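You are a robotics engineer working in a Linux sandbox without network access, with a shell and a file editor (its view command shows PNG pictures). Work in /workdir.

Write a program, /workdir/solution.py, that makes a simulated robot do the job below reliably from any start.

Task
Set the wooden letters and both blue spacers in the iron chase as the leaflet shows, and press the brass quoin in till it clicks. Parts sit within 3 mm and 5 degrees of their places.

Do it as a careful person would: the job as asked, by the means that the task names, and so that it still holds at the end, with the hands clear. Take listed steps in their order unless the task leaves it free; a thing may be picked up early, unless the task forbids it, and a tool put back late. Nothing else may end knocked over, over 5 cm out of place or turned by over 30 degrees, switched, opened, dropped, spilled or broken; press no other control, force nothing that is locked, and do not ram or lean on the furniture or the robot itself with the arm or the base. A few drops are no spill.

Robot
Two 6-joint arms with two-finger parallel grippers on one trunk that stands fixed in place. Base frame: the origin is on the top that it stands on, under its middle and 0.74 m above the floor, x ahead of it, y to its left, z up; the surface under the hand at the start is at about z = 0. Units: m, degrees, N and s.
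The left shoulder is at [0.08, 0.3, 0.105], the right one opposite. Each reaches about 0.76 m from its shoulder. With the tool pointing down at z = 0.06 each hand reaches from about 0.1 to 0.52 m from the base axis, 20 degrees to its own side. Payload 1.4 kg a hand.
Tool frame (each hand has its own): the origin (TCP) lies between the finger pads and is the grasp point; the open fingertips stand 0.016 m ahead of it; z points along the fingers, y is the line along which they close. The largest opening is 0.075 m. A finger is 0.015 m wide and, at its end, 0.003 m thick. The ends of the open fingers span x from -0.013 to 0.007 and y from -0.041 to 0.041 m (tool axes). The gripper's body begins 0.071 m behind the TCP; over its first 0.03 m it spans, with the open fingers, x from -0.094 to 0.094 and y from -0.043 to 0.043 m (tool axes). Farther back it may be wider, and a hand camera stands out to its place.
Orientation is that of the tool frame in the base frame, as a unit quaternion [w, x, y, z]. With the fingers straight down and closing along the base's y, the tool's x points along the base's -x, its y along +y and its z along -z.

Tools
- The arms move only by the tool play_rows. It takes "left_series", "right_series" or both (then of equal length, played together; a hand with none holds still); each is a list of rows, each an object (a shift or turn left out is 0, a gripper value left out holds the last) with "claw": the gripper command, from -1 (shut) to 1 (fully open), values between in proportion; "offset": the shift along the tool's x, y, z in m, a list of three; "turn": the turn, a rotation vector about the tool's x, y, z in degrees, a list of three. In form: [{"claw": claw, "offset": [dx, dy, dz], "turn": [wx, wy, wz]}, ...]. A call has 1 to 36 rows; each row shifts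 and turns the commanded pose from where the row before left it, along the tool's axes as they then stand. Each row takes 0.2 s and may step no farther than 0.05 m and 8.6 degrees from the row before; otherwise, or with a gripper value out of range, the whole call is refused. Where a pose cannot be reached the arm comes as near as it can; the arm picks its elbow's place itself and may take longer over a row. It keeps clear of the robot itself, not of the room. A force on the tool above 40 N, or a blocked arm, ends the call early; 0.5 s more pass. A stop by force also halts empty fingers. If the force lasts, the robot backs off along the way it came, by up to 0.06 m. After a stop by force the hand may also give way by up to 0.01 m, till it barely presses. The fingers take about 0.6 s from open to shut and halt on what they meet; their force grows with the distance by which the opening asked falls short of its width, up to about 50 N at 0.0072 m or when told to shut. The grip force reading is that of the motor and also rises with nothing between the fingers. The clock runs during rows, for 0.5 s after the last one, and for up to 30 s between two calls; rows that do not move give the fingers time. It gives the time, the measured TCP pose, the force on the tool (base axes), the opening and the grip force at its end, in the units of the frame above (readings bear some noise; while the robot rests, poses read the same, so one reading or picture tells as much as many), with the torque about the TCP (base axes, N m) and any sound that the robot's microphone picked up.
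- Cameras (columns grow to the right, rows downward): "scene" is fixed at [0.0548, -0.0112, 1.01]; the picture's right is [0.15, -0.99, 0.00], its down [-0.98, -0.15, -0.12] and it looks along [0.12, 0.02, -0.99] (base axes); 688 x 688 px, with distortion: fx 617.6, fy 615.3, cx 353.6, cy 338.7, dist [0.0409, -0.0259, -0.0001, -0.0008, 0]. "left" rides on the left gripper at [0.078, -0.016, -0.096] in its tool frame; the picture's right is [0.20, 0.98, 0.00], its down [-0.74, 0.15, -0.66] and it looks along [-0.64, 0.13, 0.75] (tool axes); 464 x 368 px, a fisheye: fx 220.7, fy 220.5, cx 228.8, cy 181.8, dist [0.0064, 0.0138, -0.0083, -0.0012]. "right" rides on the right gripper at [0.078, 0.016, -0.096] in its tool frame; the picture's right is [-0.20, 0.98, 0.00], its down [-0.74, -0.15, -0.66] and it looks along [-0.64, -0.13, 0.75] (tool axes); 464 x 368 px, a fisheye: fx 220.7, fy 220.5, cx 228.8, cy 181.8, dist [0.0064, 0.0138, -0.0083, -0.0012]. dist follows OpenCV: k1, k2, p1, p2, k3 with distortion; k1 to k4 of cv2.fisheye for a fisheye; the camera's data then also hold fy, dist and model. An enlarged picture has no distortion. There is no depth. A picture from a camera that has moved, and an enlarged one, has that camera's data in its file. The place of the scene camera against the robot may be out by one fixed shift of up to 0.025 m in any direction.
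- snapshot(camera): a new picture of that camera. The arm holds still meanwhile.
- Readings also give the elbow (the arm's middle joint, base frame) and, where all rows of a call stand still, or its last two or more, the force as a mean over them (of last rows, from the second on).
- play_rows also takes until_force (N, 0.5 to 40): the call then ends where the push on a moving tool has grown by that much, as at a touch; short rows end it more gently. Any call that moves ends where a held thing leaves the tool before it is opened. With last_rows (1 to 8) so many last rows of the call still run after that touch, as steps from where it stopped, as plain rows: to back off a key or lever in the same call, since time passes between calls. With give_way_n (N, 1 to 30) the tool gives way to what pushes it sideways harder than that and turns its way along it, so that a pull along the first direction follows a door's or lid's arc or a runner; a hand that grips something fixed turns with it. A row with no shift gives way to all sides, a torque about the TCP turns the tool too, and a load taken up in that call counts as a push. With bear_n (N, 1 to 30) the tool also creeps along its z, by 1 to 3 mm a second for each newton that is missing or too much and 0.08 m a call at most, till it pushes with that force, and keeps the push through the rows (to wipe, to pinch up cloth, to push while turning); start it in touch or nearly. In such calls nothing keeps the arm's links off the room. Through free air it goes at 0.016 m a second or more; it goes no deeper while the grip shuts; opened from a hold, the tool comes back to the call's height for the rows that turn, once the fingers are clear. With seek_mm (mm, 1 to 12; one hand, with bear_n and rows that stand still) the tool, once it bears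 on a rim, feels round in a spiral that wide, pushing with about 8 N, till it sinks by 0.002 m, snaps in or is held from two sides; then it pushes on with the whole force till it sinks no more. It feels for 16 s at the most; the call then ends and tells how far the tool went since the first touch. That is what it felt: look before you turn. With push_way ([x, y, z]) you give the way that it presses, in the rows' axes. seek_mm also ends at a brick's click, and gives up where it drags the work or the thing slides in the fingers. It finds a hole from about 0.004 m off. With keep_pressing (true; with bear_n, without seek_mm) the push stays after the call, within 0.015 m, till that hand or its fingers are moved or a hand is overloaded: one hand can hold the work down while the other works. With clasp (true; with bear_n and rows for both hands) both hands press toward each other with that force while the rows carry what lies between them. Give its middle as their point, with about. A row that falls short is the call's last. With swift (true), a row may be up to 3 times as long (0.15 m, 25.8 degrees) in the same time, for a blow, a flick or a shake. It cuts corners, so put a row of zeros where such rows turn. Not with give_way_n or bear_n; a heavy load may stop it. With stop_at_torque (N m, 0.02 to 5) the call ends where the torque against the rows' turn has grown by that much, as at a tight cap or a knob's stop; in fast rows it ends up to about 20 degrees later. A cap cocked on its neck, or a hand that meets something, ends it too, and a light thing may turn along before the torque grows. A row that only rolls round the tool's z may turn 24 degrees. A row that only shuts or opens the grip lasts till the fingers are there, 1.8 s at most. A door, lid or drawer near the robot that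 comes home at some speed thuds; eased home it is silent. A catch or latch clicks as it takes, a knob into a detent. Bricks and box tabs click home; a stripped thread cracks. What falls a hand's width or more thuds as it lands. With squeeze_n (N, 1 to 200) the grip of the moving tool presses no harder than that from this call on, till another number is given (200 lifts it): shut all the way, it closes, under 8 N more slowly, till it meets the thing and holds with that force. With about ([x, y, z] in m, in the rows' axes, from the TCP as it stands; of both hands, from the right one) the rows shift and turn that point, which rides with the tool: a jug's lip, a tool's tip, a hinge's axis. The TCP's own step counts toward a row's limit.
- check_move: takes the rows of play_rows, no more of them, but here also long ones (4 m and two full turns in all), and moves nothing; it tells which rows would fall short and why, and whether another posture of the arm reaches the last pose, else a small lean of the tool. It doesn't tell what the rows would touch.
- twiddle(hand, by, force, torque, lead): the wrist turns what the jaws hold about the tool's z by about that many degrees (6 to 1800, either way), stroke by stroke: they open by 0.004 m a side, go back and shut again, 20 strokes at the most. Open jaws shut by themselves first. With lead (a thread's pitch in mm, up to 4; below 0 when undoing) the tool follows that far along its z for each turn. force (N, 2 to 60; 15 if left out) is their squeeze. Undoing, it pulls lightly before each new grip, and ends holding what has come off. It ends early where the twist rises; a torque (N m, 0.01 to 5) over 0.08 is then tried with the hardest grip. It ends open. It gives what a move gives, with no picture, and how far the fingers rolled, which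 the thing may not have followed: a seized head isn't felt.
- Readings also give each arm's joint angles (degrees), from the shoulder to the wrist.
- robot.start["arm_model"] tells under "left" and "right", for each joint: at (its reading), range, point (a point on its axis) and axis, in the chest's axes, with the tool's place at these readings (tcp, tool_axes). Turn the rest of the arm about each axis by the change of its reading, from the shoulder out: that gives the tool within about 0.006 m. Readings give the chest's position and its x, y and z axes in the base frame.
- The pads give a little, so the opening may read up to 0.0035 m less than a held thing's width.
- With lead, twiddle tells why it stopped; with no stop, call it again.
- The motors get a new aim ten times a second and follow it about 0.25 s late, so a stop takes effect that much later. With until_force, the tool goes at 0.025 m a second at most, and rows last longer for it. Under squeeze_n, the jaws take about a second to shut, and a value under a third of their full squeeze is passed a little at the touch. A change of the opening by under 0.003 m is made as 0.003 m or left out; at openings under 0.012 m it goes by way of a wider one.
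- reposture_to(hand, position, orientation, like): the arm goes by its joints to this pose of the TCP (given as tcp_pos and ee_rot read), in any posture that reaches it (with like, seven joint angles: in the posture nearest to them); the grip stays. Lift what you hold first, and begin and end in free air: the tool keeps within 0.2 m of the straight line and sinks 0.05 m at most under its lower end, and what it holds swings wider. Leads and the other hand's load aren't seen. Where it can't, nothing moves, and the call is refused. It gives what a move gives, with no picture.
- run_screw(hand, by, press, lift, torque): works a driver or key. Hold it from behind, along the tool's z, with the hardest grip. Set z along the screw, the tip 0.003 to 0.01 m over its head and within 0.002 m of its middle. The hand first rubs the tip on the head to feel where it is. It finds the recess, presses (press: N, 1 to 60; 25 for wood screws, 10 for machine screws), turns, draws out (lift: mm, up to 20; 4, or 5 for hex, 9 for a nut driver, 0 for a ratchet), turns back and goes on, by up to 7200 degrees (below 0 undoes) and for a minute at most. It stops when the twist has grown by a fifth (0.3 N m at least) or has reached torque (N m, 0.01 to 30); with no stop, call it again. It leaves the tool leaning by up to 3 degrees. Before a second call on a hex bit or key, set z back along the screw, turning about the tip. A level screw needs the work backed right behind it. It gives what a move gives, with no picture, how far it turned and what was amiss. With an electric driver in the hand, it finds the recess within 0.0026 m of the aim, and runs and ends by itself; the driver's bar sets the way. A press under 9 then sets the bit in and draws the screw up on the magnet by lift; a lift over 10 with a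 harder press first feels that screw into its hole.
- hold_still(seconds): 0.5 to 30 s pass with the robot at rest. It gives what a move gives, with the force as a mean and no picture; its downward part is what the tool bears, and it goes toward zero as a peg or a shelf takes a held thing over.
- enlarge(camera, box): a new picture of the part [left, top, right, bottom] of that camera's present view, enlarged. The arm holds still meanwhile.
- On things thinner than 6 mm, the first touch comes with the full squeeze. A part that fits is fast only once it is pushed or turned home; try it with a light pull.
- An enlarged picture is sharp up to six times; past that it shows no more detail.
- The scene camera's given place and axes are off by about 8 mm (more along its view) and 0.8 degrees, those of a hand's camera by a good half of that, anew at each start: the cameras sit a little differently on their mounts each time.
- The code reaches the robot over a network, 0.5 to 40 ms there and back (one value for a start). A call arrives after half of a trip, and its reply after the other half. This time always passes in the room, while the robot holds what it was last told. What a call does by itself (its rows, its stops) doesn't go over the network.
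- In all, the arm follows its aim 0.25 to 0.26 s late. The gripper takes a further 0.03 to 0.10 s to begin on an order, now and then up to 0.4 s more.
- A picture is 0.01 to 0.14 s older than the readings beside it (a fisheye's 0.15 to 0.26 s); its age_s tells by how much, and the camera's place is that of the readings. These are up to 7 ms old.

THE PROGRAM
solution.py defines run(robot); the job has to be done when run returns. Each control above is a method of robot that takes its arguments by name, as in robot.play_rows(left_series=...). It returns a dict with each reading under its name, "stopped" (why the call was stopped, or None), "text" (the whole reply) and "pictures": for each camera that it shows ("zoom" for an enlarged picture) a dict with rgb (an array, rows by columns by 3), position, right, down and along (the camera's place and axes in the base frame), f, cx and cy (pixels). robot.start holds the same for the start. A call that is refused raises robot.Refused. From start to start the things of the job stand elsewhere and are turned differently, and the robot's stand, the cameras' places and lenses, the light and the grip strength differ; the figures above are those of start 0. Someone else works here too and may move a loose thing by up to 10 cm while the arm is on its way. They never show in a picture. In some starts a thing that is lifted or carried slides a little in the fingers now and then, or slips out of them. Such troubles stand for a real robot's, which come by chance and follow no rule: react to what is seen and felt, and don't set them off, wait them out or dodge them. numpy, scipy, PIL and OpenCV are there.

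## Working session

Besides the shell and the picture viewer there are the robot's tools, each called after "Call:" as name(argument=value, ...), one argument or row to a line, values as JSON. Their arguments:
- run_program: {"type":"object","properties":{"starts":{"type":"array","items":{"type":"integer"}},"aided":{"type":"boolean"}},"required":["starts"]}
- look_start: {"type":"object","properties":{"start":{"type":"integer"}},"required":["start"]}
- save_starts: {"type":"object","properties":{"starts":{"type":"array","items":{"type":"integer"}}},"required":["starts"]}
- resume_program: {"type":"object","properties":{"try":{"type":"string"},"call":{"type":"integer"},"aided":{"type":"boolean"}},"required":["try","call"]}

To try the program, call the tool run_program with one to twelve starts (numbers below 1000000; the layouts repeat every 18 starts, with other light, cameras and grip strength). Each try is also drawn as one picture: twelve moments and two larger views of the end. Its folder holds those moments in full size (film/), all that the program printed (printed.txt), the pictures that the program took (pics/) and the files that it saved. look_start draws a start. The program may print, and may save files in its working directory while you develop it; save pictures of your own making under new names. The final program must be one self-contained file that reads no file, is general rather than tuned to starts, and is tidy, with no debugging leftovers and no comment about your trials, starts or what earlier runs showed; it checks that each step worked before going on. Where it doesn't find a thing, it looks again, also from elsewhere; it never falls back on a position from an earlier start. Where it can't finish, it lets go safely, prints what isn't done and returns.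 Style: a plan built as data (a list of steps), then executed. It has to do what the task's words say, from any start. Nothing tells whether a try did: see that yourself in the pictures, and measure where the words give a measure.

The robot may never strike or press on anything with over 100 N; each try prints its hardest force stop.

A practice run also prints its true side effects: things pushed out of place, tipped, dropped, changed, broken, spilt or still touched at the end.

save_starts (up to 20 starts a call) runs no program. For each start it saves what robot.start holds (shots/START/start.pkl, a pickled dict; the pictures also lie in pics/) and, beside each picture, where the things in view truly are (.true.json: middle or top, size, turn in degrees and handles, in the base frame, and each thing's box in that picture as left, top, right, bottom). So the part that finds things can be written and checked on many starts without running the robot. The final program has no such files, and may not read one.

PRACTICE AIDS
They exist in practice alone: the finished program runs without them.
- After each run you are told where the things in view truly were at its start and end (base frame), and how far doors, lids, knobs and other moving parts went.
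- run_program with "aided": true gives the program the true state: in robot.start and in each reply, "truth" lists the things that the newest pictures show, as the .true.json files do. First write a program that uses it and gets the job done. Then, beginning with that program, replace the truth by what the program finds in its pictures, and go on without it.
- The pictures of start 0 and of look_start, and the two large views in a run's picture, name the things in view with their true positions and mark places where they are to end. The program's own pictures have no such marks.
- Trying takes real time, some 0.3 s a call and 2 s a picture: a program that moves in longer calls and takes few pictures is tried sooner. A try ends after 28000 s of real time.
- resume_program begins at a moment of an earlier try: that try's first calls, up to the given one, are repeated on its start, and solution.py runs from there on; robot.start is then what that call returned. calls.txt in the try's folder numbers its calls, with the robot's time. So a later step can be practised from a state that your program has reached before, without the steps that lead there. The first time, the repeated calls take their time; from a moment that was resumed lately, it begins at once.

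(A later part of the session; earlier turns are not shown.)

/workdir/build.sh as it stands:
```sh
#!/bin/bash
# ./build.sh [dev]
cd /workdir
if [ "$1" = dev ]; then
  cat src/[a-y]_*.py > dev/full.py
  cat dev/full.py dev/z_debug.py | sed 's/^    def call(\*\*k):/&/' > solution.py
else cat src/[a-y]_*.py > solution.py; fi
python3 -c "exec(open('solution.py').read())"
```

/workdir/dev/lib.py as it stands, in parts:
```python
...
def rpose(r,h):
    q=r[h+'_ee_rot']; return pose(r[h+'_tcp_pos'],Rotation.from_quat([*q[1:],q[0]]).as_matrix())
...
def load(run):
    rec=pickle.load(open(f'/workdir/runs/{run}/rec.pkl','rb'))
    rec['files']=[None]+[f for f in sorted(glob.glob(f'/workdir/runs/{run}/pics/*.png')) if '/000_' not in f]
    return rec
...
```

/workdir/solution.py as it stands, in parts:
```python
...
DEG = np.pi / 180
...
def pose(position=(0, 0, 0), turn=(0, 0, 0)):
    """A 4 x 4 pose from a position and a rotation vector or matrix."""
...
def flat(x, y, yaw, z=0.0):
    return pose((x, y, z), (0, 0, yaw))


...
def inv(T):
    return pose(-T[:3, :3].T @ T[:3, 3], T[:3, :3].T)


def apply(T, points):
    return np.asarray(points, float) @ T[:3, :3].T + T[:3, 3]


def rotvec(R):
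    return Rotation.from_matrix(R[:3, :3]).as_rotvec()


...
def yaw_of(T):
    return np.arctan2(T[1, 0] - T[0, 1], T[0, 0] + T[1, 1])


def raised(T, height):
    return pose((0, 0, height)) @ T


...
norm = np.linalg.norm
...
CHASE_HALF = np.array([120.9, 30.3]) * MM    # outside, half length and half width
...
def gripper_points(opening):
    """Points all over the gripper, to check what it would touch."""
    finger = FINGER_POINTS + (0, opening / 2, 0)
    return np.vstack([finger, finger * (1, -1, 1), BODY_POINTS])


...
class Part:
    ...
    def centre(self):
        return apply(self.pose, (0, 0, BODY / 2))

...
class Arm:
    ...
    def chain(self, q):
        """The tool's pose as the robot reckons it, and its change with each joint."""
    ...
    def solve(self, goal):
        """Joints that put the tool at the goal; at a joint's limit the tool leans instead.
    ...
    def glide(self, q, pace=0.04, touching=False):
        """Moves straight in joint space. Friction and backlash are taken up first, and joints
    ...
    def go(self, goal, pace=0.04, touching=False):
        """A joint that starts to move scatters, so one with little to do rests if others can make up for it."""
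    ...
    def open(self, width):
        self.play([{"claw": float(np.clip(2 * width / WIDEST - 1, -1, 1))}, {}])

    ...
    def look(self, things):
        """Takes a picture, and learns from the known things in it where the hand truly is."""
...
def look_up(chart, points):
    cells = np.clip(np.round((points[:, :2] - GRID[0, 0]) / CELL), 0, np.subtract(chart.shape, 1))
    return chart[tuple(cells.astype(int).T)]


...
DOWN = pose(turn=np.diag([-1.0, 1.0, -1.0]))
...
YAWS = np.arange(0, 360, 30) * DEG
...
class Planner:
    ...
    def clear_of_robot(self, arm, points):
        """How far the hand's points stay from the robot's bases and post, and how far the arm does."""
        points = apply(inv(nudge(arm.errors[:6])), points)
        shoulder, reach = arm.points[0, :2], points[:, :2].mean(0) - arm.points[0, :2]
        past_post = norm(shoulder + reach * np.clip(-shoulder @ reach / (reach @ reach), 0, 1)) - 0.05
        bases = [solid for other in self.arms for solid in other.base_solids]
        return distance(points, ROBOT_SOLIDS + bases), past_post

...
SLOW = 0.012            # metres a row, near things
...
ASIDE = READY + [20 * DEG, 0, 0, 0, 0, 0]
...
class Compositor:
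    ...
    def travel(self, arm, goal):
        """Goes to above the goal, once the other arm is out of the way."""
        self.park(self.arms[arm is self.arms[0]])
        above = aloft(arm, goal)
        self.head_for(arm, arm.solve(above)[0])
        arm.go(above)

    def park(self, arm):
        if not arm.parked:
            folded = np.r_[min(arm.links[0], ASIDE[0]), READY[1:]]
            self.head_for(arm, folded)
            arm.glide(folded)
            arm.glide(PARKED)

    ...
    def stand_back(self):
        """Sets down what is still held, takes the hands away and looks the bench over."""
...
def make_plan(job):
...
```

```bash
cd /workdir; awk '/^\[(43[6-9]|4[4-9][0-9]|50[0-9]) /' runs/023_start12/dbg.txt | grep -v -E "locate|  see " | cut -c1-230
```

```text
[436 733.8 p196] SURVEY loose [('spacer', 0.86), ('quoin', 0.92), ('R', 0.9), ('A', 0.72), ('F', 0.95)] odd []
[436 733.8 p196]   row [('spacer', 0.84, 0.3, -0.0), ('E', 0.95, 0.3, -0.0), ('L', 0.66, 0.2, 0.0), ('I', 0.69, 0.1, -0.0), ('G', 0.83, 0.2, 0.0)]
[436 733.8 p196]   UNSEEN [('letter a block', [0.22, 0.372, 0.012], 137.0, 180)]
[436 733.8 p196] PLAN 5 A stopover left cost 33.5 8.51 w 36 from [227.86 380.45  22.04] 118 to [109.34  85.    14.7 ] -30 up [ 0.  0. -1.] [-1.  0.  0.] t 15.8
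[437 750.8 p196]   open 42.0 40.9 0.1
[439 758.9 p196]   go l [222.37 385.66  73.  ] miss [-2.24 -2.89  0.9  -0.37  0.54 -0.5 ] F [-0.2, 1.7, 0.6]
[441 761.3 p197]   go l [222.83 385.37  45.67] miss [ 0.81  2.08 -1.22  0.19 -0.35 -0.13] F [0.1, -0.7, 1.1]
[443 762.9 p198]   go l [223.06 385.27  45.67] miss [ 1.01  0.25  1.06 -0.23  1.08 -0.28] F [-0.5, 1.4, 0.2]
[445 765.1 p199]   go l [223.4  385.04  29.67] miss [ 0.75  1.32 -0.53  0.94 -0.07  0.07] F [0.9, 1.1, 0.9]
[447 766.7 p200]   go l [222.78 385.14  29.67] miss [ 0.89  1.68 -0.56  0.68  0.22 -0.41] F [0.3, -0.3, -0.4]
[449 767.9 p201]   open 0 34.8 57.1
[450 770.3 p201]   go l [223.28 386.53  75.28] miss [-1.79 -4.89 -1.61 -1.13  0.53 -0.13] F [-0.1, -0.6, -1.3]
[451 770.3 p202]   held A 1.0 slid [0. 0. 0. 0. 0. 0.] in chase [-289.06   -7.15   66.12] [-74.51 161.93  -1.22] TRUE err [ 2.12 -0.55 -1.27] yaw 82.8 tilt 179
[451 770.3 p202]   via 1
[453 779.2 p202] NOTE play_rows None ["left hand out of reach, approached as far as the arm can: row 25 (row 25: the arm would meet the robot's body; short by 0.009 m and 2.0 degrees)"]
[453 779.2 p202] TROUBLE the left arm stopped: out of reach
[454 780.1 p202]   open 0 34.8 57.4
[455 781.2 p202]   via 1
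[457 790.4 p202]   go l [156.21  17.86  73.  ] miss [ 1.5  -1.91 -0.34 -1.6  -0.62  1.01] F [0.6, -0.3, 0.7]
[458 793.0 p202]   go l [156.21  17.86  26.95] miss [1.17 1.63 7.9  0.26 0.15 0.38] F [1.2, -0.4, 7.3]
[459 794.5 p202]   go l [157.39  19.48  34.85] miss [-0.    0.38 -0.02  0.12 -0.03 -0.04] F [-0.5, 0.2, 0.2]
[460 795.6 p202]   open 46.8 46.9 0.0
[461 797.8 p202]   go l [157.58  19.58  73.  ] miss [-0.14  0.04 -1.53 -0.13  0.17 -0.47] F [0.8, 0.1, -1.7]
[466 805.4 p205] SURVEY loose [('spacer', 0.86), ('quoin', 0.92), ('R', 0.9), ('F', 0.95), ('A', 0.87)] odd []
[466 805.4 p205]   row [('spacer', 0.84, 0.3, -0.0), ('E', 0.94, 0.3, 0.0), ('L', 0.66, 0.2, -0.0), ('I', 0.73, 0.1, 0.0), ('G', 0.82, 0.2, -0.0)]
[468 813.1 p205]   go l [213.65 136.79 100.  ] miss [ 0.87 -1.75 -0.7  -0.09  0.47  0.3 ] F [2.0, -2.0, 0.7]
[470 816.8 p206]   go l [163.65 106.79 100.  ] miss [-0.17 -0.5   0.51  0.13  0.15 -0.35] F [1.2, -1.3, 1.6]
[472 821.4 p207]   go l [273.65 186.79 100.  ] miss [-1.93  2.95 -0.59 -0.05 -0.25 -0.28] F [-1.3, -1.4, -1.2]
[477 829.7 p210] SURVEY loose [('spacer', 0.86), ('quoin', 0.92), ('R', 0.9), ('F', 0.95), ('A', 0.87)] odd []
[477 829.7 p210]   row [('spacer', 0.86, 0.3, 0.0), ('E', 0.95, 0.3, -0.0), ('L', 0.66, 0.2, -0.0), ('I', 0.71, 0.1, -0.0), ('G', 0.82, 0.2, -0.0)]
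[477 829.7 p210] PLAN 5 A direct left cost 0.67 0.56 w 36 from [158.34  17.13   0.  ] 5 to [233.65  73.37   6.  ] -90 up [0. 0. 1.] [0. 0. 1.] t 0.1
[478 831.0 p210]   open 48.0 46.9 0.1
[480 838.5 p210]   go l [156.97  17.    73.  ] miss [ 4.1  -0.53  0.51 -0.24 -0.59 -0.19] F [0.5, 0.5, 1.2]
[482 840.9 p211]   go l [156.99  17.04  44.13] miss [ 0.57 -1.38  1.88 -0.29 -0.05  0.2 ] F [0.4, 1.3, 1.6]
[484 843.1 p212]   go l [156.95  17.06  28.13] miss [ 0.67 -1.14  1.06 -1.3  -0.63  0.72] F [0.1, -1.1, 0.3]
[486 844.3 p213]   open 0 35.0 57.4
[487 846.7 p213]   go l [157.48  15.92  73.83] miss [-1.4   2.32 -5.66  1.14  0.54 -0.02] F [0.8, 0.5, -1.5]
[488 846.7 p214]   held A 1.0 slid [0. 0. 0. 0. 0. 0.] in chase [ 68.96 -76.58  39.29] [ -0.14  -0.53 -83.77] TRUE err [-0.4  -0.1  -0.31] yaw 0.2 tilt 1
[489 848.3 p214]   go l [156.26  17.9   73.61] miss [ 0.08 -0.1  -3.03 -0.6  -0.27 -0.29] F [0.5, -1.6, -1.0]
[489 848.3 p214]   via 1
[491 854.9 p214]   go l [233.65  74.37  73.41] miss [-0.24 -0.38  0.76 -0.21 -0.18 -0.11] F [-0.5, 0.1, 0.9]
[492 854.9 p215]   held A 1.0 slid [0. 0. 0. 0. 0. 0.] in chase [15.5   0.13 44.9 ] [ 0.3  -0.6   0.06] TRUE err [ 0.18 -0.61 -0.7 ] yaw 0.0 tilt 1
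[493 857.1 p215]   go l [233.65  74.37  60.81] miss [ 0.61  0.32 -1.01 -0.75 -0.76 -0.32] F [0.8, -1.2, 1.0]
[494 857.1 p216]   held A 1.0 slid [0. 0. 0. 0. 0. 0.] in chase [13.44  0.57 30.81] [ 0.68 -0.74 -0.35] TRUE err [ 0.55 -0.52 -0.8 ] yaw 0.6 tilt 1
[495 859.4 p216]   go l [233.65  74.37  46.81] miss [ 0.06  0.02  0.56  0.73 -0.06  0.11] F [-1.2, 2.7, 0.3]
[496 859.4 p217]   held A 1.0 slid [0. 0. 0. 0. 0. 0.] in chase [13.56  0.24 18.75] [0.08 0.62 0.16] TRUE err [ 0.34 -0.92 -0.85] yaw 0.1 tilt 0
[497 861.8 p217]   go l [233.65  74.37  34.41] miss [ 0.24 -0.24  1.2  -0.16 -0.45  0.14] F [0.1, -0.5, 1.1]
[498 861.8 p218]   held A 1.0 slid [0. 0. 0. 0. 0. 0.] in chase [13.65  0.59  7.09] [ 0.5  -0.13  0.17] TRUE err [ 0.61 -0.85 -0.51] yaw 0.1 tilt 1
[499 864.0 p218]   go l [233.65  81.09  35.11] miss [-0.05 -1.33 -0.24  0.13 -0.27 -0.05] F [0.7, -4.6, 0.8]
[500 864.0 p219]   held A 1.0 slid [0. 0. 0. 0. 0. 0.] in chase [8.33 0.56 6.06] [0.26 0.03 0.15] TRUE err [ 0.63 -1.56 -0.54] yaw 0.1 tilt 1
[501 865.6 p219]   go l [234.08  79.45  34.47] miss [-0.06  0.09  0.09  0.03  0.   -0.02] F [-0.6, -0.7, -0.1]
[502 866.8 p219]   open 48.0 48.0 0.1
[503 868.9 p219]   go l [233.7  79.5  73. ] miss [-0.57  0.49 -1.39  0.35  0.17 -0.15] F [-0.3, -0.3, -1.5]
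[507 876.8 p221] SURVEY loose [('spacer', 0.86), ('quoin', 0.92), ('R', 0.9), ('F', 0.95)] odd []
[507 876.8 p221]   row [('spacer', 0.86, 0.4, -0.0), ('E', 0.93, 0.3, 0.0), ('L', 0.69, 0.2, -0.0), ('I', 0.68, 0.0, -0.0), ('G', 0.82, 0.0, -0.0), ('A', 0.85, -0.4, 0.0)]
[507 876.8 p221] PLAN 6 R direct right cost 1.13 0.56 w 36 from [381.63  77.37   0.  ] -176 to [233.63  46.65   6.  ] -90 up [0. 0. 1.] [0. 0. 1.] t 0.1
[508 878.1 p221]   open 48.0 48.0 0.0
```

```bash
cd /workdir; cat > dev/exp_hull.py <<'E'

def _run(robot):
    job=Compositor(robot);plan=make_plan(job)
    for step in plan[:3]:
        while not step.done(): step.act();job.stand_back()
    arm=job.arms[0];b=job.bench
    print([(p.kind,p.centre.round(3)) for p in b.loose],b.chase.pose[:3,3],yaw_of(b.chase.pose)/DEG)
    arm.open(0.048)
    best=[]
    for lean in (45,-45,60,-60,75,-75,35):
        opts=[]
        for x in np.arange(0.1,0.45,0.02):
          for y in np.arange(-0.1,0.4,0.02):
            for yaw in YAWS:
                T=flat(x,y,yaw,0.02)@DOWN@pose(turn=(0,lean*DEG,0))
                P=apply(T,gripper_points(0.07));P=P[P[:,2]<0.06]
                cl=look_up(b.to_clutter,P).min();lf=look_up(b.to_leaflet,P).min()
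                d=min(norm(P[:,:2]-p.centre[:2],axis=1).min() for p in b.loose)-0.025
                dc=(np.abs(apply(inv(b.chase.pose),P)[:,:2])-CHASE_HALF-(0.022,0)).max(1).min()
                own,post=job.planner.clear_of_robot(arm,P)
                opts.append((min(cl,lf-0.02,d,dc,own-0.02,post-0.04),x,y,yaw))
        for room,x,y,yaw in sorted(opts,reverse=True):
            T=flat(x,y,yaw,0.02)@DOWN@pose(turn=(0,lean*DEG,0))
            if all((r:=arm.solve(raised(T,h)))[1] and np.abs(r[0]-arm.limits).min()>4*DEG for h in (0,0.11)) and norm(T[:2,3]-arm.points[0,:2])>0.22:break
        print('lean',lean,'room',room,x,y,yaw/DEG,'x axis z',T[2,0])
        low=apply(T,gripper_points(0.048))[:,2].min()-0.02
        try:
            job.travel(arm,raised(T,0.08));arm.look(b.things)
            for z in np.arange(-low+0.03,-low-0.012,-0.003):
                G=raised(T,z-0.02);r=arm.go(G,SLOW,touching=z<-low+0.029)
                F=np.array(r['left_contact_force']);M=np.array(r['left_moment'])
                if F[2]>9:break
            arm.look(b.things);S=arm.tool
            rr=np.array([-M[1]/F[2],M[0]/F[2],-S[2,3]])
            print('  model lowest',low*1000,'at z',S[2,3]*1000,'model gap',apply(S,gripper_points(0.048))[:,2].min()*1000,'zrow',S[2,:3],'F',F,'contact in tool',S[:3,:3].T@rr*1000)
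            arm.go(raised(T,0.08),SLOW)
        except Trouble as t: print('trouble',t)
    job.park(arm)
E
./build.sh dev; cat dev/exp_hull.py >> solution.py
```

```text
(no output)
```

Call:
run_program(
  starts=[0],
  aided=true,
)

```text
start 0: the program ran to its end; ended at 317 s after 167 calls; force stops 0; side effects: none; picture: runs/024_start0/film.png
truly, at the start (base frame, m): blue spacer middle [0.284, 0.251, 0.01], turned 19.0 degrees; letter e block middle [0.191, 0.077, 0.012], turned 171.0 degrees; letter l block middle [0.418, -0.203, 0.012], turned -24.0 degrees; letter i block middle [0.352, 0.095, 0.012], turned 142.0 degrees; letter g block middle [0.395, 0.251, 0.012], turned -27.0 degrees; letter a block middle [0.395, -0.008, 0.012], turned 11.0 degrees; letter r block middle [0.081, -0.152, 0.012], turned 77.0 degrees; letter f block middle [0.137, 0.092, 0.012], turned -81.0 degrees; blue spacer middle [0.39, -0.265, 0.01], turned 73.0 degrees; spring quoin middle [0.379, -0.104, 0.01], turned -112.0 degrees; paper fence middle [0.427, 0.36, 0.008], turned -90.0 degrees; thumb nut middle [0.342, 0.355, 0.008], turned -90.0 degrees; bearing block middle [0.348, 0.42, 0.018], turned -88.0 degrees; bearing cap middle [0.442, 0.42, 0.008], turned -93.0 degrees; thumb nut middle [0.257, 0.355, 0.008], turned -90.0 degrees; bearing block middle [0.256, 0.42, 0.018], turned -92.0 degrees
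truly, at the end (base frame, m): blue spacer middle [0.284, 0.251, 0.01], turned 19.0 degrees; letter e block middle [0.191, 0.077, 0.012], turned 171.0 degrees; letter l block middle [0.418, -0.203, 0.012], turned -24.0 degrees; letter i block middle [0.352, 0.095, 0.012], turned 142.0 degrees; letter g block middle [0.395, 0.251, 0.012], turned -27.0 degrees; letter a block middle [0.395, -0.008, 0.012], turned 11.0 degrees; letter r block middle [0.081, -0.152, 0.012], turned 77.0 degrees; letter f block middle [0.137, 0.092, 0.012], turned -81.0 degrees; blue spacer middle [0.39, -0.265, 0.01], turned 73.0 degrees; spring quoin middle [0.379, -0.104, 0.01], turned -112.0 degrees; bearing block middle [0.256, 0.48, 0.018], turned -92.0 degrees; bearing block middle [0.256, 0.42, 0.018], turned -92.0 degrees; bearing block middle [0.348, 0.48, 0.018], turned -88.0 degrees; bearing block middle [0.348, 0.42, 0.018], turned -88.0 degrees; thumb nut middle [0.257, 0.355, 0.008], turned -90.0 degrees; thumb nut middle [0.342, 0.355, 0.008], turned -90.0 degrees
[('R', array([ 0.09, -0.14,  0.01])), ('F', array([0.14, 0.11, 0.01])), ('E', array([0.2 , 0.09, 0.01])), ('spacer', array([0.29, 0.27, 0.01])), ('I', array([0.36, 0.11, 0.01])), ('G', array([0.4 , 0.27, 0.01])), ('A', array([0.4 , 0.01, 0.01])), ('L', array([ 0.43, -0.18,  0.01])), ('quoin', array([ 0.39, -0.09,  0.01])), ('spacer', array([ 0.4 , -0.24,  0.01]))] [0.28 0.05 0.  ] -89.30548878708072
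lean 45 room 0.0043938 0.30000000000000004 0.24000000000000007 119.99999999999999 x axis z 0.7071067811865475
  model lowest -16.263455967290593 at z 30.925642678851307 model gap 15.069487148592863 zrow [ 0.7   0.01 -0.71] F [-10.8  -0.6  16.5] contact in tool [-110.81  -37.95  -66.34]
lean -45 room 0.02515206485650809 0.16000000000000003 -0.08 270.0 x axis z -0.7071067811865475
  model lowest -16.263455967290593 at z 17.890800772337403 model gap 1.6343379935483995 zrow [-0.71 -0.   -0.7 ] F [-1.7  8.4 13. ] contact in tool [22.52 25.35  2.52]
lean 60 room 0.0043938 0.30000000000000004 0.24000000000000007 119.99999999999999 x axis z 0.8660254037844386
  model lowest -45.906387955737216 at z 58.30944824464027 model gap 9.746573193231814 zrow [ 0.88 -0.   -0.48] F [-6.4  2.8 13. ] contact in tool [-111.34    1.98  -82.29]
lean -60 room 0.0275681375488745 0.16000000000000003 -0.08 270.0 x axis z -0.8660254037844386
  model lowest -41.406387955737216 at z 32.33553657509623 model gap -6.226924108341067 zrow [-0.85  0.   -0.52] F [-1.8  4.1  4.9] contact in tool [ 112.76    8.46 -122.4 ]
lean 75 room 0.008 0.30000000000000004 0.24000000000000007 119.99999999999999 x axis z 0.9659258262890683
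  model lowest -72.42087546889346 at z 80.67870245557532 model gap 3.920124856773816 zrow [ 0.98  0.   -0.21] F [-1.6  2.6  9.6] contact in tool [-103.96   19.59  -97.66]
lean -75 room 0.008976094305667086 0.30000000000000004 0.24000000000000007 300.0 x axis z -0.9659258262890683
  model lowest -70.09150406297077 at z 71.36554259005487 model gap 1.8284382739870848 zrow [-0.96 -0.01 -0.27] F [-3.1  4.7 14.1] contact in tool [ 113.05  -18.4  -139.  ]
lean 35 room 0.01750154226715222 0.22000000000000003 -0.039999999999999994 180.0 x axis z 0.573576436351046
  model lowest -15.802241959473786 at z 17.827659542078326 model gap 2.1191983710928364 zrow [ 0.59 -0.   -0.8 ] F [-1.8  2.9  6.2] contact in tool [-14.83 -30.55  11.28]
```

```bash
cd /workdir; awk '/^\[(22[1-9]|23[0-9]|24[0-9]|25[0-9]) /' runs/023_start13/dbg.txt | grep -v -E "locate|  see |SURVEY|  row" | cut -c1-230; cat > dev/t33.py <<'E'
exec(open('dev/lib.py').read())
rec=load('023_start13')
for n,name,r in rec['calls']:
    if 222<=n<=228 or 233<=n<=240 or 247<=n<=256: print(n,name,r['right_joint angles'],r['right_tcp_pos'],round(yaw_of(rpose(r,'right')@inv(DOWN))/DEG),r['right_elbow'],r['left_joint angles'])
rec=load('023_start12')
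for n,name,r in rec['calls']:
    if 450<=n<=457: print(n,name,r['left_joint angles'],r['left_tcp_pos'],rpose(r,'left')[:3,:3].T.round(2).tolist(),r['left_elbow'])
E
python3 dev/t33.py
```

```text
[221 314.7 p104] PLAN 5 A stopover right cost 4.5 0.0 w 29 from [133.67 210.15   0.  ] 105 to [158. 108.   0.] 30 up [0. 0. 1.] [0. 0. 1.] t 1.4
[222 317.5 p104]   open 41.4 41.099999999999994 0.0
[224 328.0 p104]   go r [136.57 210.91  73.  ] miss [-0.96 -0.3  -0.53  2.24 -0.24  0.18] F [0.0, -5.1, -2.5]
[226 329.4 p105] NOTE play_rows None ["right hand out of reach, approached as far as the arm can: row 4 (row 4: the arm would meet the robot's body; short by 0.009 m and 1.0 degrees)"]
[226 329.4 p105] TROUBLE the right arm stopped: out of reach
[227 330.4 p105] NOTE play_rows None ['right hand out of reach, approached as far as the arm can: row 2 (row 2: joint 4 at its end (1 is at the shoulder); short by 0.007 m and 0.0 degrees)']
[227 330.4 p105] TROUBLE the right arm stopped: out of reach
[232 341.7 p107] PLAN 5 A stopover right cost 5.72 3.05 w 36 from [133.66 210.14   0.  ] 105 to [182.  76.   0.] -30 up [0. 0. 1.] [0. 0. 1.] t 1.6
[233 344.6 p107]   open 48.0 48.0 0.2
[235 353.5 p107]   go r [136.12 200.67  73.  ] miss [-0.97 -3.53 -2.28 -0.74 -0.1  -0.12] F [0.2, -5.0, -1.8]
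[237 356.0 p108]   go r [136.24 200.81  44.96] miss [-0.03  0.95  2.55  0.93 -0.62 -0.42] F [0.1, 1.7, -0.2]
[239 357.4 p109] NOTE play_rows None ["right hand out of reach, approached as far as the arm can: row 4 (row 4: the arm would meet the robot's body; short by 0.004 m and 0.0 degrees)"]
[239 357.4 p109] TROUBLE the right arm stopped: out of reach
[242 362.1 p109]   go r [135.75 201.75  73.  ] miss [ 0.08  1.64  0.93  0.41 -0.05 -0.  ] F [-1.2, -2.8, -1.8]
[246 370.8 p111] PLAN 5 A stopover right cost 6.3 2.25 w 29 from [133.74 210.35   0.  ] 105 to [158. 108.   0.] 180 up [0. 0. 1.] [0. 0. 1.] t 1.6
[247 374.0 p111]   open 41.4 41.099999999999994 0.0
[249 382.9 p111]   go r [128.14 208.87  73.  ] miss [-3.13  0.77  2.83  0.36  0.39  0.12] F [0.5, -0.7, 0.9]
[251 385.3 p112]   go r [128.22 208.84  44.96] miss [-0.8  -0.48 -1.19 -0.3   0.21 -0.03] F [-0.4, 6.2, 0.6]
[253 387.6 p113]   go r [128.24 208.78  28.96] miss [-0.07  0.23 -0.08 -0.42  0.17  0.03] F [0.3, 1.9, 0.9]
[255 388.8 p114]   open 0 27.900000000000002 60.4
[256 391.1 p114]   go r [128.44 209.26  73.71] miss [-0.55  0.83  0.18  0.16  0.03  0.  ] F [-0.7, -4.2, -1.0]
[257 391.1 p115]   held A 1.0 slid [0. 0. 0. 0. 0. 0.] in chase [ -67.68 -139.37   45.4 ] [ 0.1  -0.3  14.04] TRUE err [-0.33 -0.99  0.8 ] yaw -0.6 tilt 0
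[258 395.2 p115]   go r [158.   102.55  73.63] miss [ 1.3  -0.28  0.1  -0.12  0.16 -0.4 ] F [0.6, 3.6, 0.5]
[259 395.2 p116]   held A 1.0 slid [0. 0. 0. 0. 0. 0.] in chase [  35.89 -114.25   45.45] [-0.24 -0.07 89.22] TRUE err [ 0.45 -0.43  0.85] yaw -0.4 tilt 0
222 play_rows [-70.9, 5.9, 0.0, 91.2, 72.2, 89.3, -0.9] [0.1594, -0.5821, 0.1527] -70 [0.0748, -0.3451, 0.3678] [-70.7, 4.0, 0.0, 92.7, 71.8, 91.0, 0.4]
223 play_rows [20.2, 4.8, 0.0, 92.1, 71.6, 90.1, 0.2] [0.3389, -0.1974, 0.154] 20 [0.1, -0.285, 0.3679] [-70.7, 4.0, 0.0, 92.8, 71.8, 91.0, 0.4]
224 play_rows [85.8, 53.9, 0.0, 37.7, 85.8, 89.2, -111.6] [0.1363, 0.203, 0.0737] -163 [0.0769, -0.067, 0.261] [-70.8, 4.0, 0.0, 92.8, 71.8, 90.9, 0.4]
226 play_rows [85.8, 54.9, 0.0, 37.7, 85.2, 89.2, -111.5] [0.136, 0.2048, 0.0657] -163 [0.0771, -0.0649, 0.257] [-70.8, 4.0, 0.0, 92.8, 71.8, 90.9, 0.4]
227 play_rows [85.8, 55.5, 0.0, 35.0, 87.5, 89.2, -111.5] [0.136, 0.2033, 0.072] -163 [0.078, -0.063, 0.2541] [-70.8, 4.0, 0.0, 92.8, 71.8, 90.9, 0.4]
228 reposture_to [85.7, 55.5, 0.0, 35.0, 87.5, 89.3, -111.5] [0.137, 0.2031, 0.0725] -163 [0.0779, -0.0631, 0.255] [-70.8, 4.0, 0.0, 92.8, 71.8, 90.9, 0.4]
233 play_rows [-70.1, 4.5, 0.0, 92.6, 71.5, 90.0, 0.4] [0.1611, -0.578, 0.1535] -70 [0.0741, -0.338, 0.368] [-70.9, 3.9, 0.0, 92.9, 71.8, 90.9, 0.3]
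234 play_rows [19.9, 5.2, 0.0, 91.3, 72.3, 89.0, -0.2] [0.3391, -0.1957, 0.1556] 20 [0.1011, -0.2848, 0.3681] [-70.9, 3.9, 0.0, 92.9, 71.8, 90.9, 0.3]
235 play_rows [79.7, 39.5, 0.0, 63.4, 55.0, 79.5, -25.2] [0.1364, 0.1882, 0.0746] 107 [0.0929, -0.115, 0.309] [-70.9, 3.9, 0.0, 92.9, 71.8, 90.9, 0.3]
237 play_rows [79.6, 39.4, 0.0, 68.9, 47.5, 79.6, -25.0] [0.1387, 0.1951, 0.053] 107 [0.094, -0.1159, 0.3091] [-70.9, 3.9, 0.0, 92.9, 71.8, 90.9, 0.3]
239 play_rows [79.6, 41.0, 0.0, 69.0, 47.0, 79.6, -25.0] [0.1384, 0.1955, 0.0396] 107 [0.0949, -0.1099, 0.3041] [-70.9, 3.9, 0.0, 92.9, 71.8, 90.9, 0.3]
240 play_rows [79.6, 41.0, 0.0, 62.7, 53.8, 79.6, -25.1] [0.1391, 0.1944, 0.0663] 107 [0.0949, -0.1099, 0.3041] [-70.9, 3.9, 0.0, 92.9, 71.8, 90.9, 0.3]
247 play_rows [-70.0, 4.8, 0.0, 92.2, 71.6, 91.0, 0.2] [0.1591, -0.5803, 0.1537] -70 [0.0741, -0.3401, 0.3681] [-71.0, 3.9, 0.0, 92.9, 71.8, 90.9, 0.3]
248 play_rows [20.3, 5.6, 0.0, 91.4, 72.3, 89.7, -0.2] [0.3388, -0.1962, 0.1538] 21 [0.1031, -0.2838, 0.3682] [-71.0, 3.9, 0.0, 92.9, 71.8, 90.8, 0.3]
249 play_rows [85.1, 55.4, 0.0, 32.6, 82.6, 111.2, 66.5] [0.1256, 0.1984, 0.08] 17 [0.08, -0.064, 0.2551] [-71.0, 3.9, 0.0, 92.9, 71.8, 90.8, 0.3]
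251 play_rows [84.3, 53.0, 0.0, 44.2, 73.5, 111.2, 66.5] [0.1323, 0.1987, 0.0495] 16 [0.0829, -0.07, 0.2639] [-71.0, 3.9, 0.0, 92.9, 71.8, 90.8, 0.3]
253 play_rows [84.4, 53.0, 0.0, 47.6, 70.3, 111.1, 66.5] [0.1316, 0.1992, 0.0344] 16 [0.0819, -0.0701, 0.2639] [-71.0, 3.9, 0.0, 92.9, 71.8, 90.8, 0.3]
255 play_rows [84.4, 53.0, 0.0, 47.7, 70.2, 111.2, 66.5] [0.1316, 0.1993, 0.0344] 16 [0.0819, -0.0701, 0.2639] [-71.0, 3.9, 0.0, 92.9, 71.8, 90.8, 0.3]
256 play_rows [84.4, 56.7, 0.0, 30.6, 83.7, 111.2, 66.4] [0.1313, 0.1986, 0.0786] 16 [0.083, -0.061, 0.2501] [-71.0, 3.9, 0.0, 92.9, 71.8, 90.8, 0.3]
450 play_rows [-63.6, -21.7, 0.0, 137.7, 73.1, 45.7, -110.2] [0.2038, 0.395, 0.0752] [[-0.5, 0.51, -0.7], [0.65, 0.76, 0.09], [0.58, -0.41, -0.71]] [0.026, 0.2301, 0.3499]
452 play_rows [-63.5, 5.2, 0.0, 92.7, 70.5, 89.7, -109.9] [0.1832, 0.6384, 0.1615] [[-0.69, 0.72, 0.07], [0.72, 0.67, 0.19], [0.09, 0.18, -0.98]] [0.0799, 0.339, 0.3682]
453 play_rows [97.3, -7.1, 0.0, 135.7, 51.4, 125.9, -84.2] [0.1647, 0.0729, 0.0781] [[0.81, -0.0, 0.58], [-0.05, -1.0, 0.06], [0.58, -0.07, -0.81]] [0.0621, 0.3129, 0.367]
454 play_rows [97.4, -7.1, 0.0, 135.8, 51.2, 126.4, -83.8] [0.1654, 0.0727, 0.0789] [[0.81, 0.01, 0.59], [-0.04, -1.0, 0.07], [0.59, -0.08, -0.8]] [0.0621, 0.3129, 0.367]
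455 reposture_to [97.3, -7.2, 0.0, 135.9, 51.0, 126.3, -84.1] [0.1656, 0.0726, 0.0786] [[0.81, 0.0, 0.59], [-0.04, -1.0, 0.07], [0.59, -0.08, -0.81]] [0.0621, 0.3129, 0.367]
456 play_rows [54.3, 5.3, 0.0, 91.8, 72.4, 89.6, 44.2] [0.2137, 0.0318, 0.1552] [[-0.98, 0.16, -0.13], [0.18, 0.97, -0.13], [0.1, -0.15, -0.98]] [0.086, 0.2639, 0.368]
457 play_rows [54.4, 27.2, 0.0, 97.2, 71.3, 57.1, 45.4] [0.1366, -0.0067, 0.0697] [[-0.82, 0.12, 0.56], [0.02, 0.98, -0.18], [-0.57, -0.13, -0.81]] [0.1421, 0.1859, 0.3399]
```

```bash
cd /workdir; cat > dev/exp_self.py <<'E'

def _run(robot):
    import re
    job=Compositor(robot);arm=job.arms[0]
    job.park(job.arms[1]);arm.glide(ASIDE)
    rng=np.random.default_rng(1);out=[]
    while len(out)<420:
        mode=len(out)%3
        x,y=[(rng.uniform(-0.02,0.2),rng.uniform(-0.15,0.2)),(rng.uniform(0.02,0.24),rng.uniform(-0.3,-0.1)),(rng.uniform(0.1,0.28),rng.uniform(0.1,0.5))][mode]
        lean=rng.choice([0,0,12,-12,24,-24,38,-52])
        T=flat(x,y,rng.uniform(0,2*np.pi),rng.choice([0.028,0.073]))@DOWN@pose(turn=(0,lean*DEG,0))
        q,ok=arm.solve(T)
        if not ok:continue
        # from far out to the goal
        far=pose((0.12,0,0.03))@T;q1,ok=arm.solve(far)
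        if not ok or abs(q1[5]-q[5])>1:continue
        qs=[*np.linspace(arm.aim,q1,10),*np.linspace(q1,q,25)[1:]]
        path=[arm.chain(k)[0] for k in qs];steps=[inv(a)@b for a,b in zip(path,path[1:])]
        try:r=robot._r.check_move(left_series=[{"offset":S[:3,3].tolist(),"turn":np.degrees(rotvec(S)).tolist()} for S in steps])
        except robot.Refused as e:print(e);continue
        out.append(dict(qs=np.array(qs),text=r['text'],lean=lean,mode=mode))
        if len(out)<7:print(r['text'][:500])
    pickle.dump(dict(out=out,start={k:v for k,v in robot.start.items()},other=job.arms[1].motors),open('self.pkl','wb'))
E
./build.sh dev; cat dev/exp_self.py >> solution.py
```

```text
(no output)
```

Call:
run_program(
  starts=[13],
  aided=true,
)

```text
start 13: the program ran to its end; ended at 32 s after 425 calls; force stops 0; side effects: none; picture: runs/025_start13/film.png
truly, at the start (base frame, m): blue spacer middle [0.193, 0.041, 0.01], turned 143.0 degrees; letter e block middle [0.467, 0.09, 0.012], turned -20.0 degrees; letter l block middle [0.212, -0.171, 0.012], turned 3.0 degrees; letter i block middle [0.212, -0.011, 0.012], turned 114.0 degrees; letter g block middle [0.455, 0.241, 0.012], turned -27.0 degrees; letter a block middle [0.138, 0.198, 0.012], turned 105.0 degrees; letter r block middle [0.417, -0.026, 0.012], turned 68.0 degrees; letter f block middle [0.337, 0.141, 0.012], turned 174.0 degrees; blue spacer middle [0.254, -0.208, 0.01], turned 15.0 degrees; spring quoin middle [0.363, 0.047, 0.01], turned 78.0 degrees; paper fence middle [0.427, 0.46, 0.008], turned -90.0 degrees; thumb nut middle [0.342, 0.455, 0.008], turned -90.0 degrees; thumb nut middle [0.257, 0.455, 0.008], turned -90.0 degrees; bearing block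 middle [0.348, 0.52, 0.018], turned -88.0 degrees; bearing cap middle [0.442, 0.52, 0.008], turned -93.0 degrees; leaflet middle [0.613, 0.124, 0.133], turned -92.0 degrees
truly, at the end (base frame, m): blue spacer middle [0.193, 0.041, 0.01], turned 143.0 degrees; letter e block middle [0.467, 0.09, 0.012], turned -20.0 degrees; letter l block middle [0.212, -0.171, 0.012], turned 3.0 degrees; letter i block middle [0.212, -0.011, 0.012], turned 114.0 degrees; letter g block middle [0.455, 0.241, 0.012], turned -27.0 degrees; letter a block middle [0.138, 0.198, 0.012], turned 105.0 degrees; letter r block middle [0.417, -0.026, 0.012], turned 68.0 degrees; letter f block middle [0.337, 0.141, 0.012], turned 174.0 degrees; blue spacer middle [0.254, -0.208, 0.01], turned 15.0 degrees; spring quoin middle [0.363, 0.047, 0.01], turned 78.0 degrees; leaflet middle [0.613, 0.124, 0.133], turned -92.0 degrees; thumb nut middle [0.342, 0.455, 0.008], turned -90.0 degrees; thumb nut middle [0.257, 0.455, 0.008], turned -90.0 degrees; paper fence middle [0.427, 0.46, 0.008], turned -90.0 degrees; bearing block middle [0.348, 0.52, 0.018], turned -88.0 degrees; bearing block middle [0.256, 0.52, 0.018], turned -92.0 degrees
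left hand would fall short: row 11, 12, 13, 14, 15, 16, 17, 18, 19, 20, 21, 22, 23, 24, 25, 26, 27, 28, 29, 30, 31, 32, 33 (row 11: the arm would meet the robot's body; short by 0.005 m and 0.0 degrees; no clear posture reaches the last pose from here)
left hand would fall short: row 24, 25, 26, 27, 28, 29, 30, 31, 32, 33 (row 24: the arm would meet the other arm; short by 0.006 m and 0.0 degrees; no clear posture reaches the last pose from here)
every row is in reach
every row is in reach
left hand would fall short: row 17, 18, 19, 20, 21, 22, 23, 24, 25, 26, 27, 28, 29, 30, 31, 32, 33 (row 17: the arm would meet the robot's body; short by 0.004 m and 0.0 degrees; no clear posture reaches the last pose from here; it does with the tool turned by [13.0, 8.0, 0.0] degrees about the base axes)
every row is in reach
```

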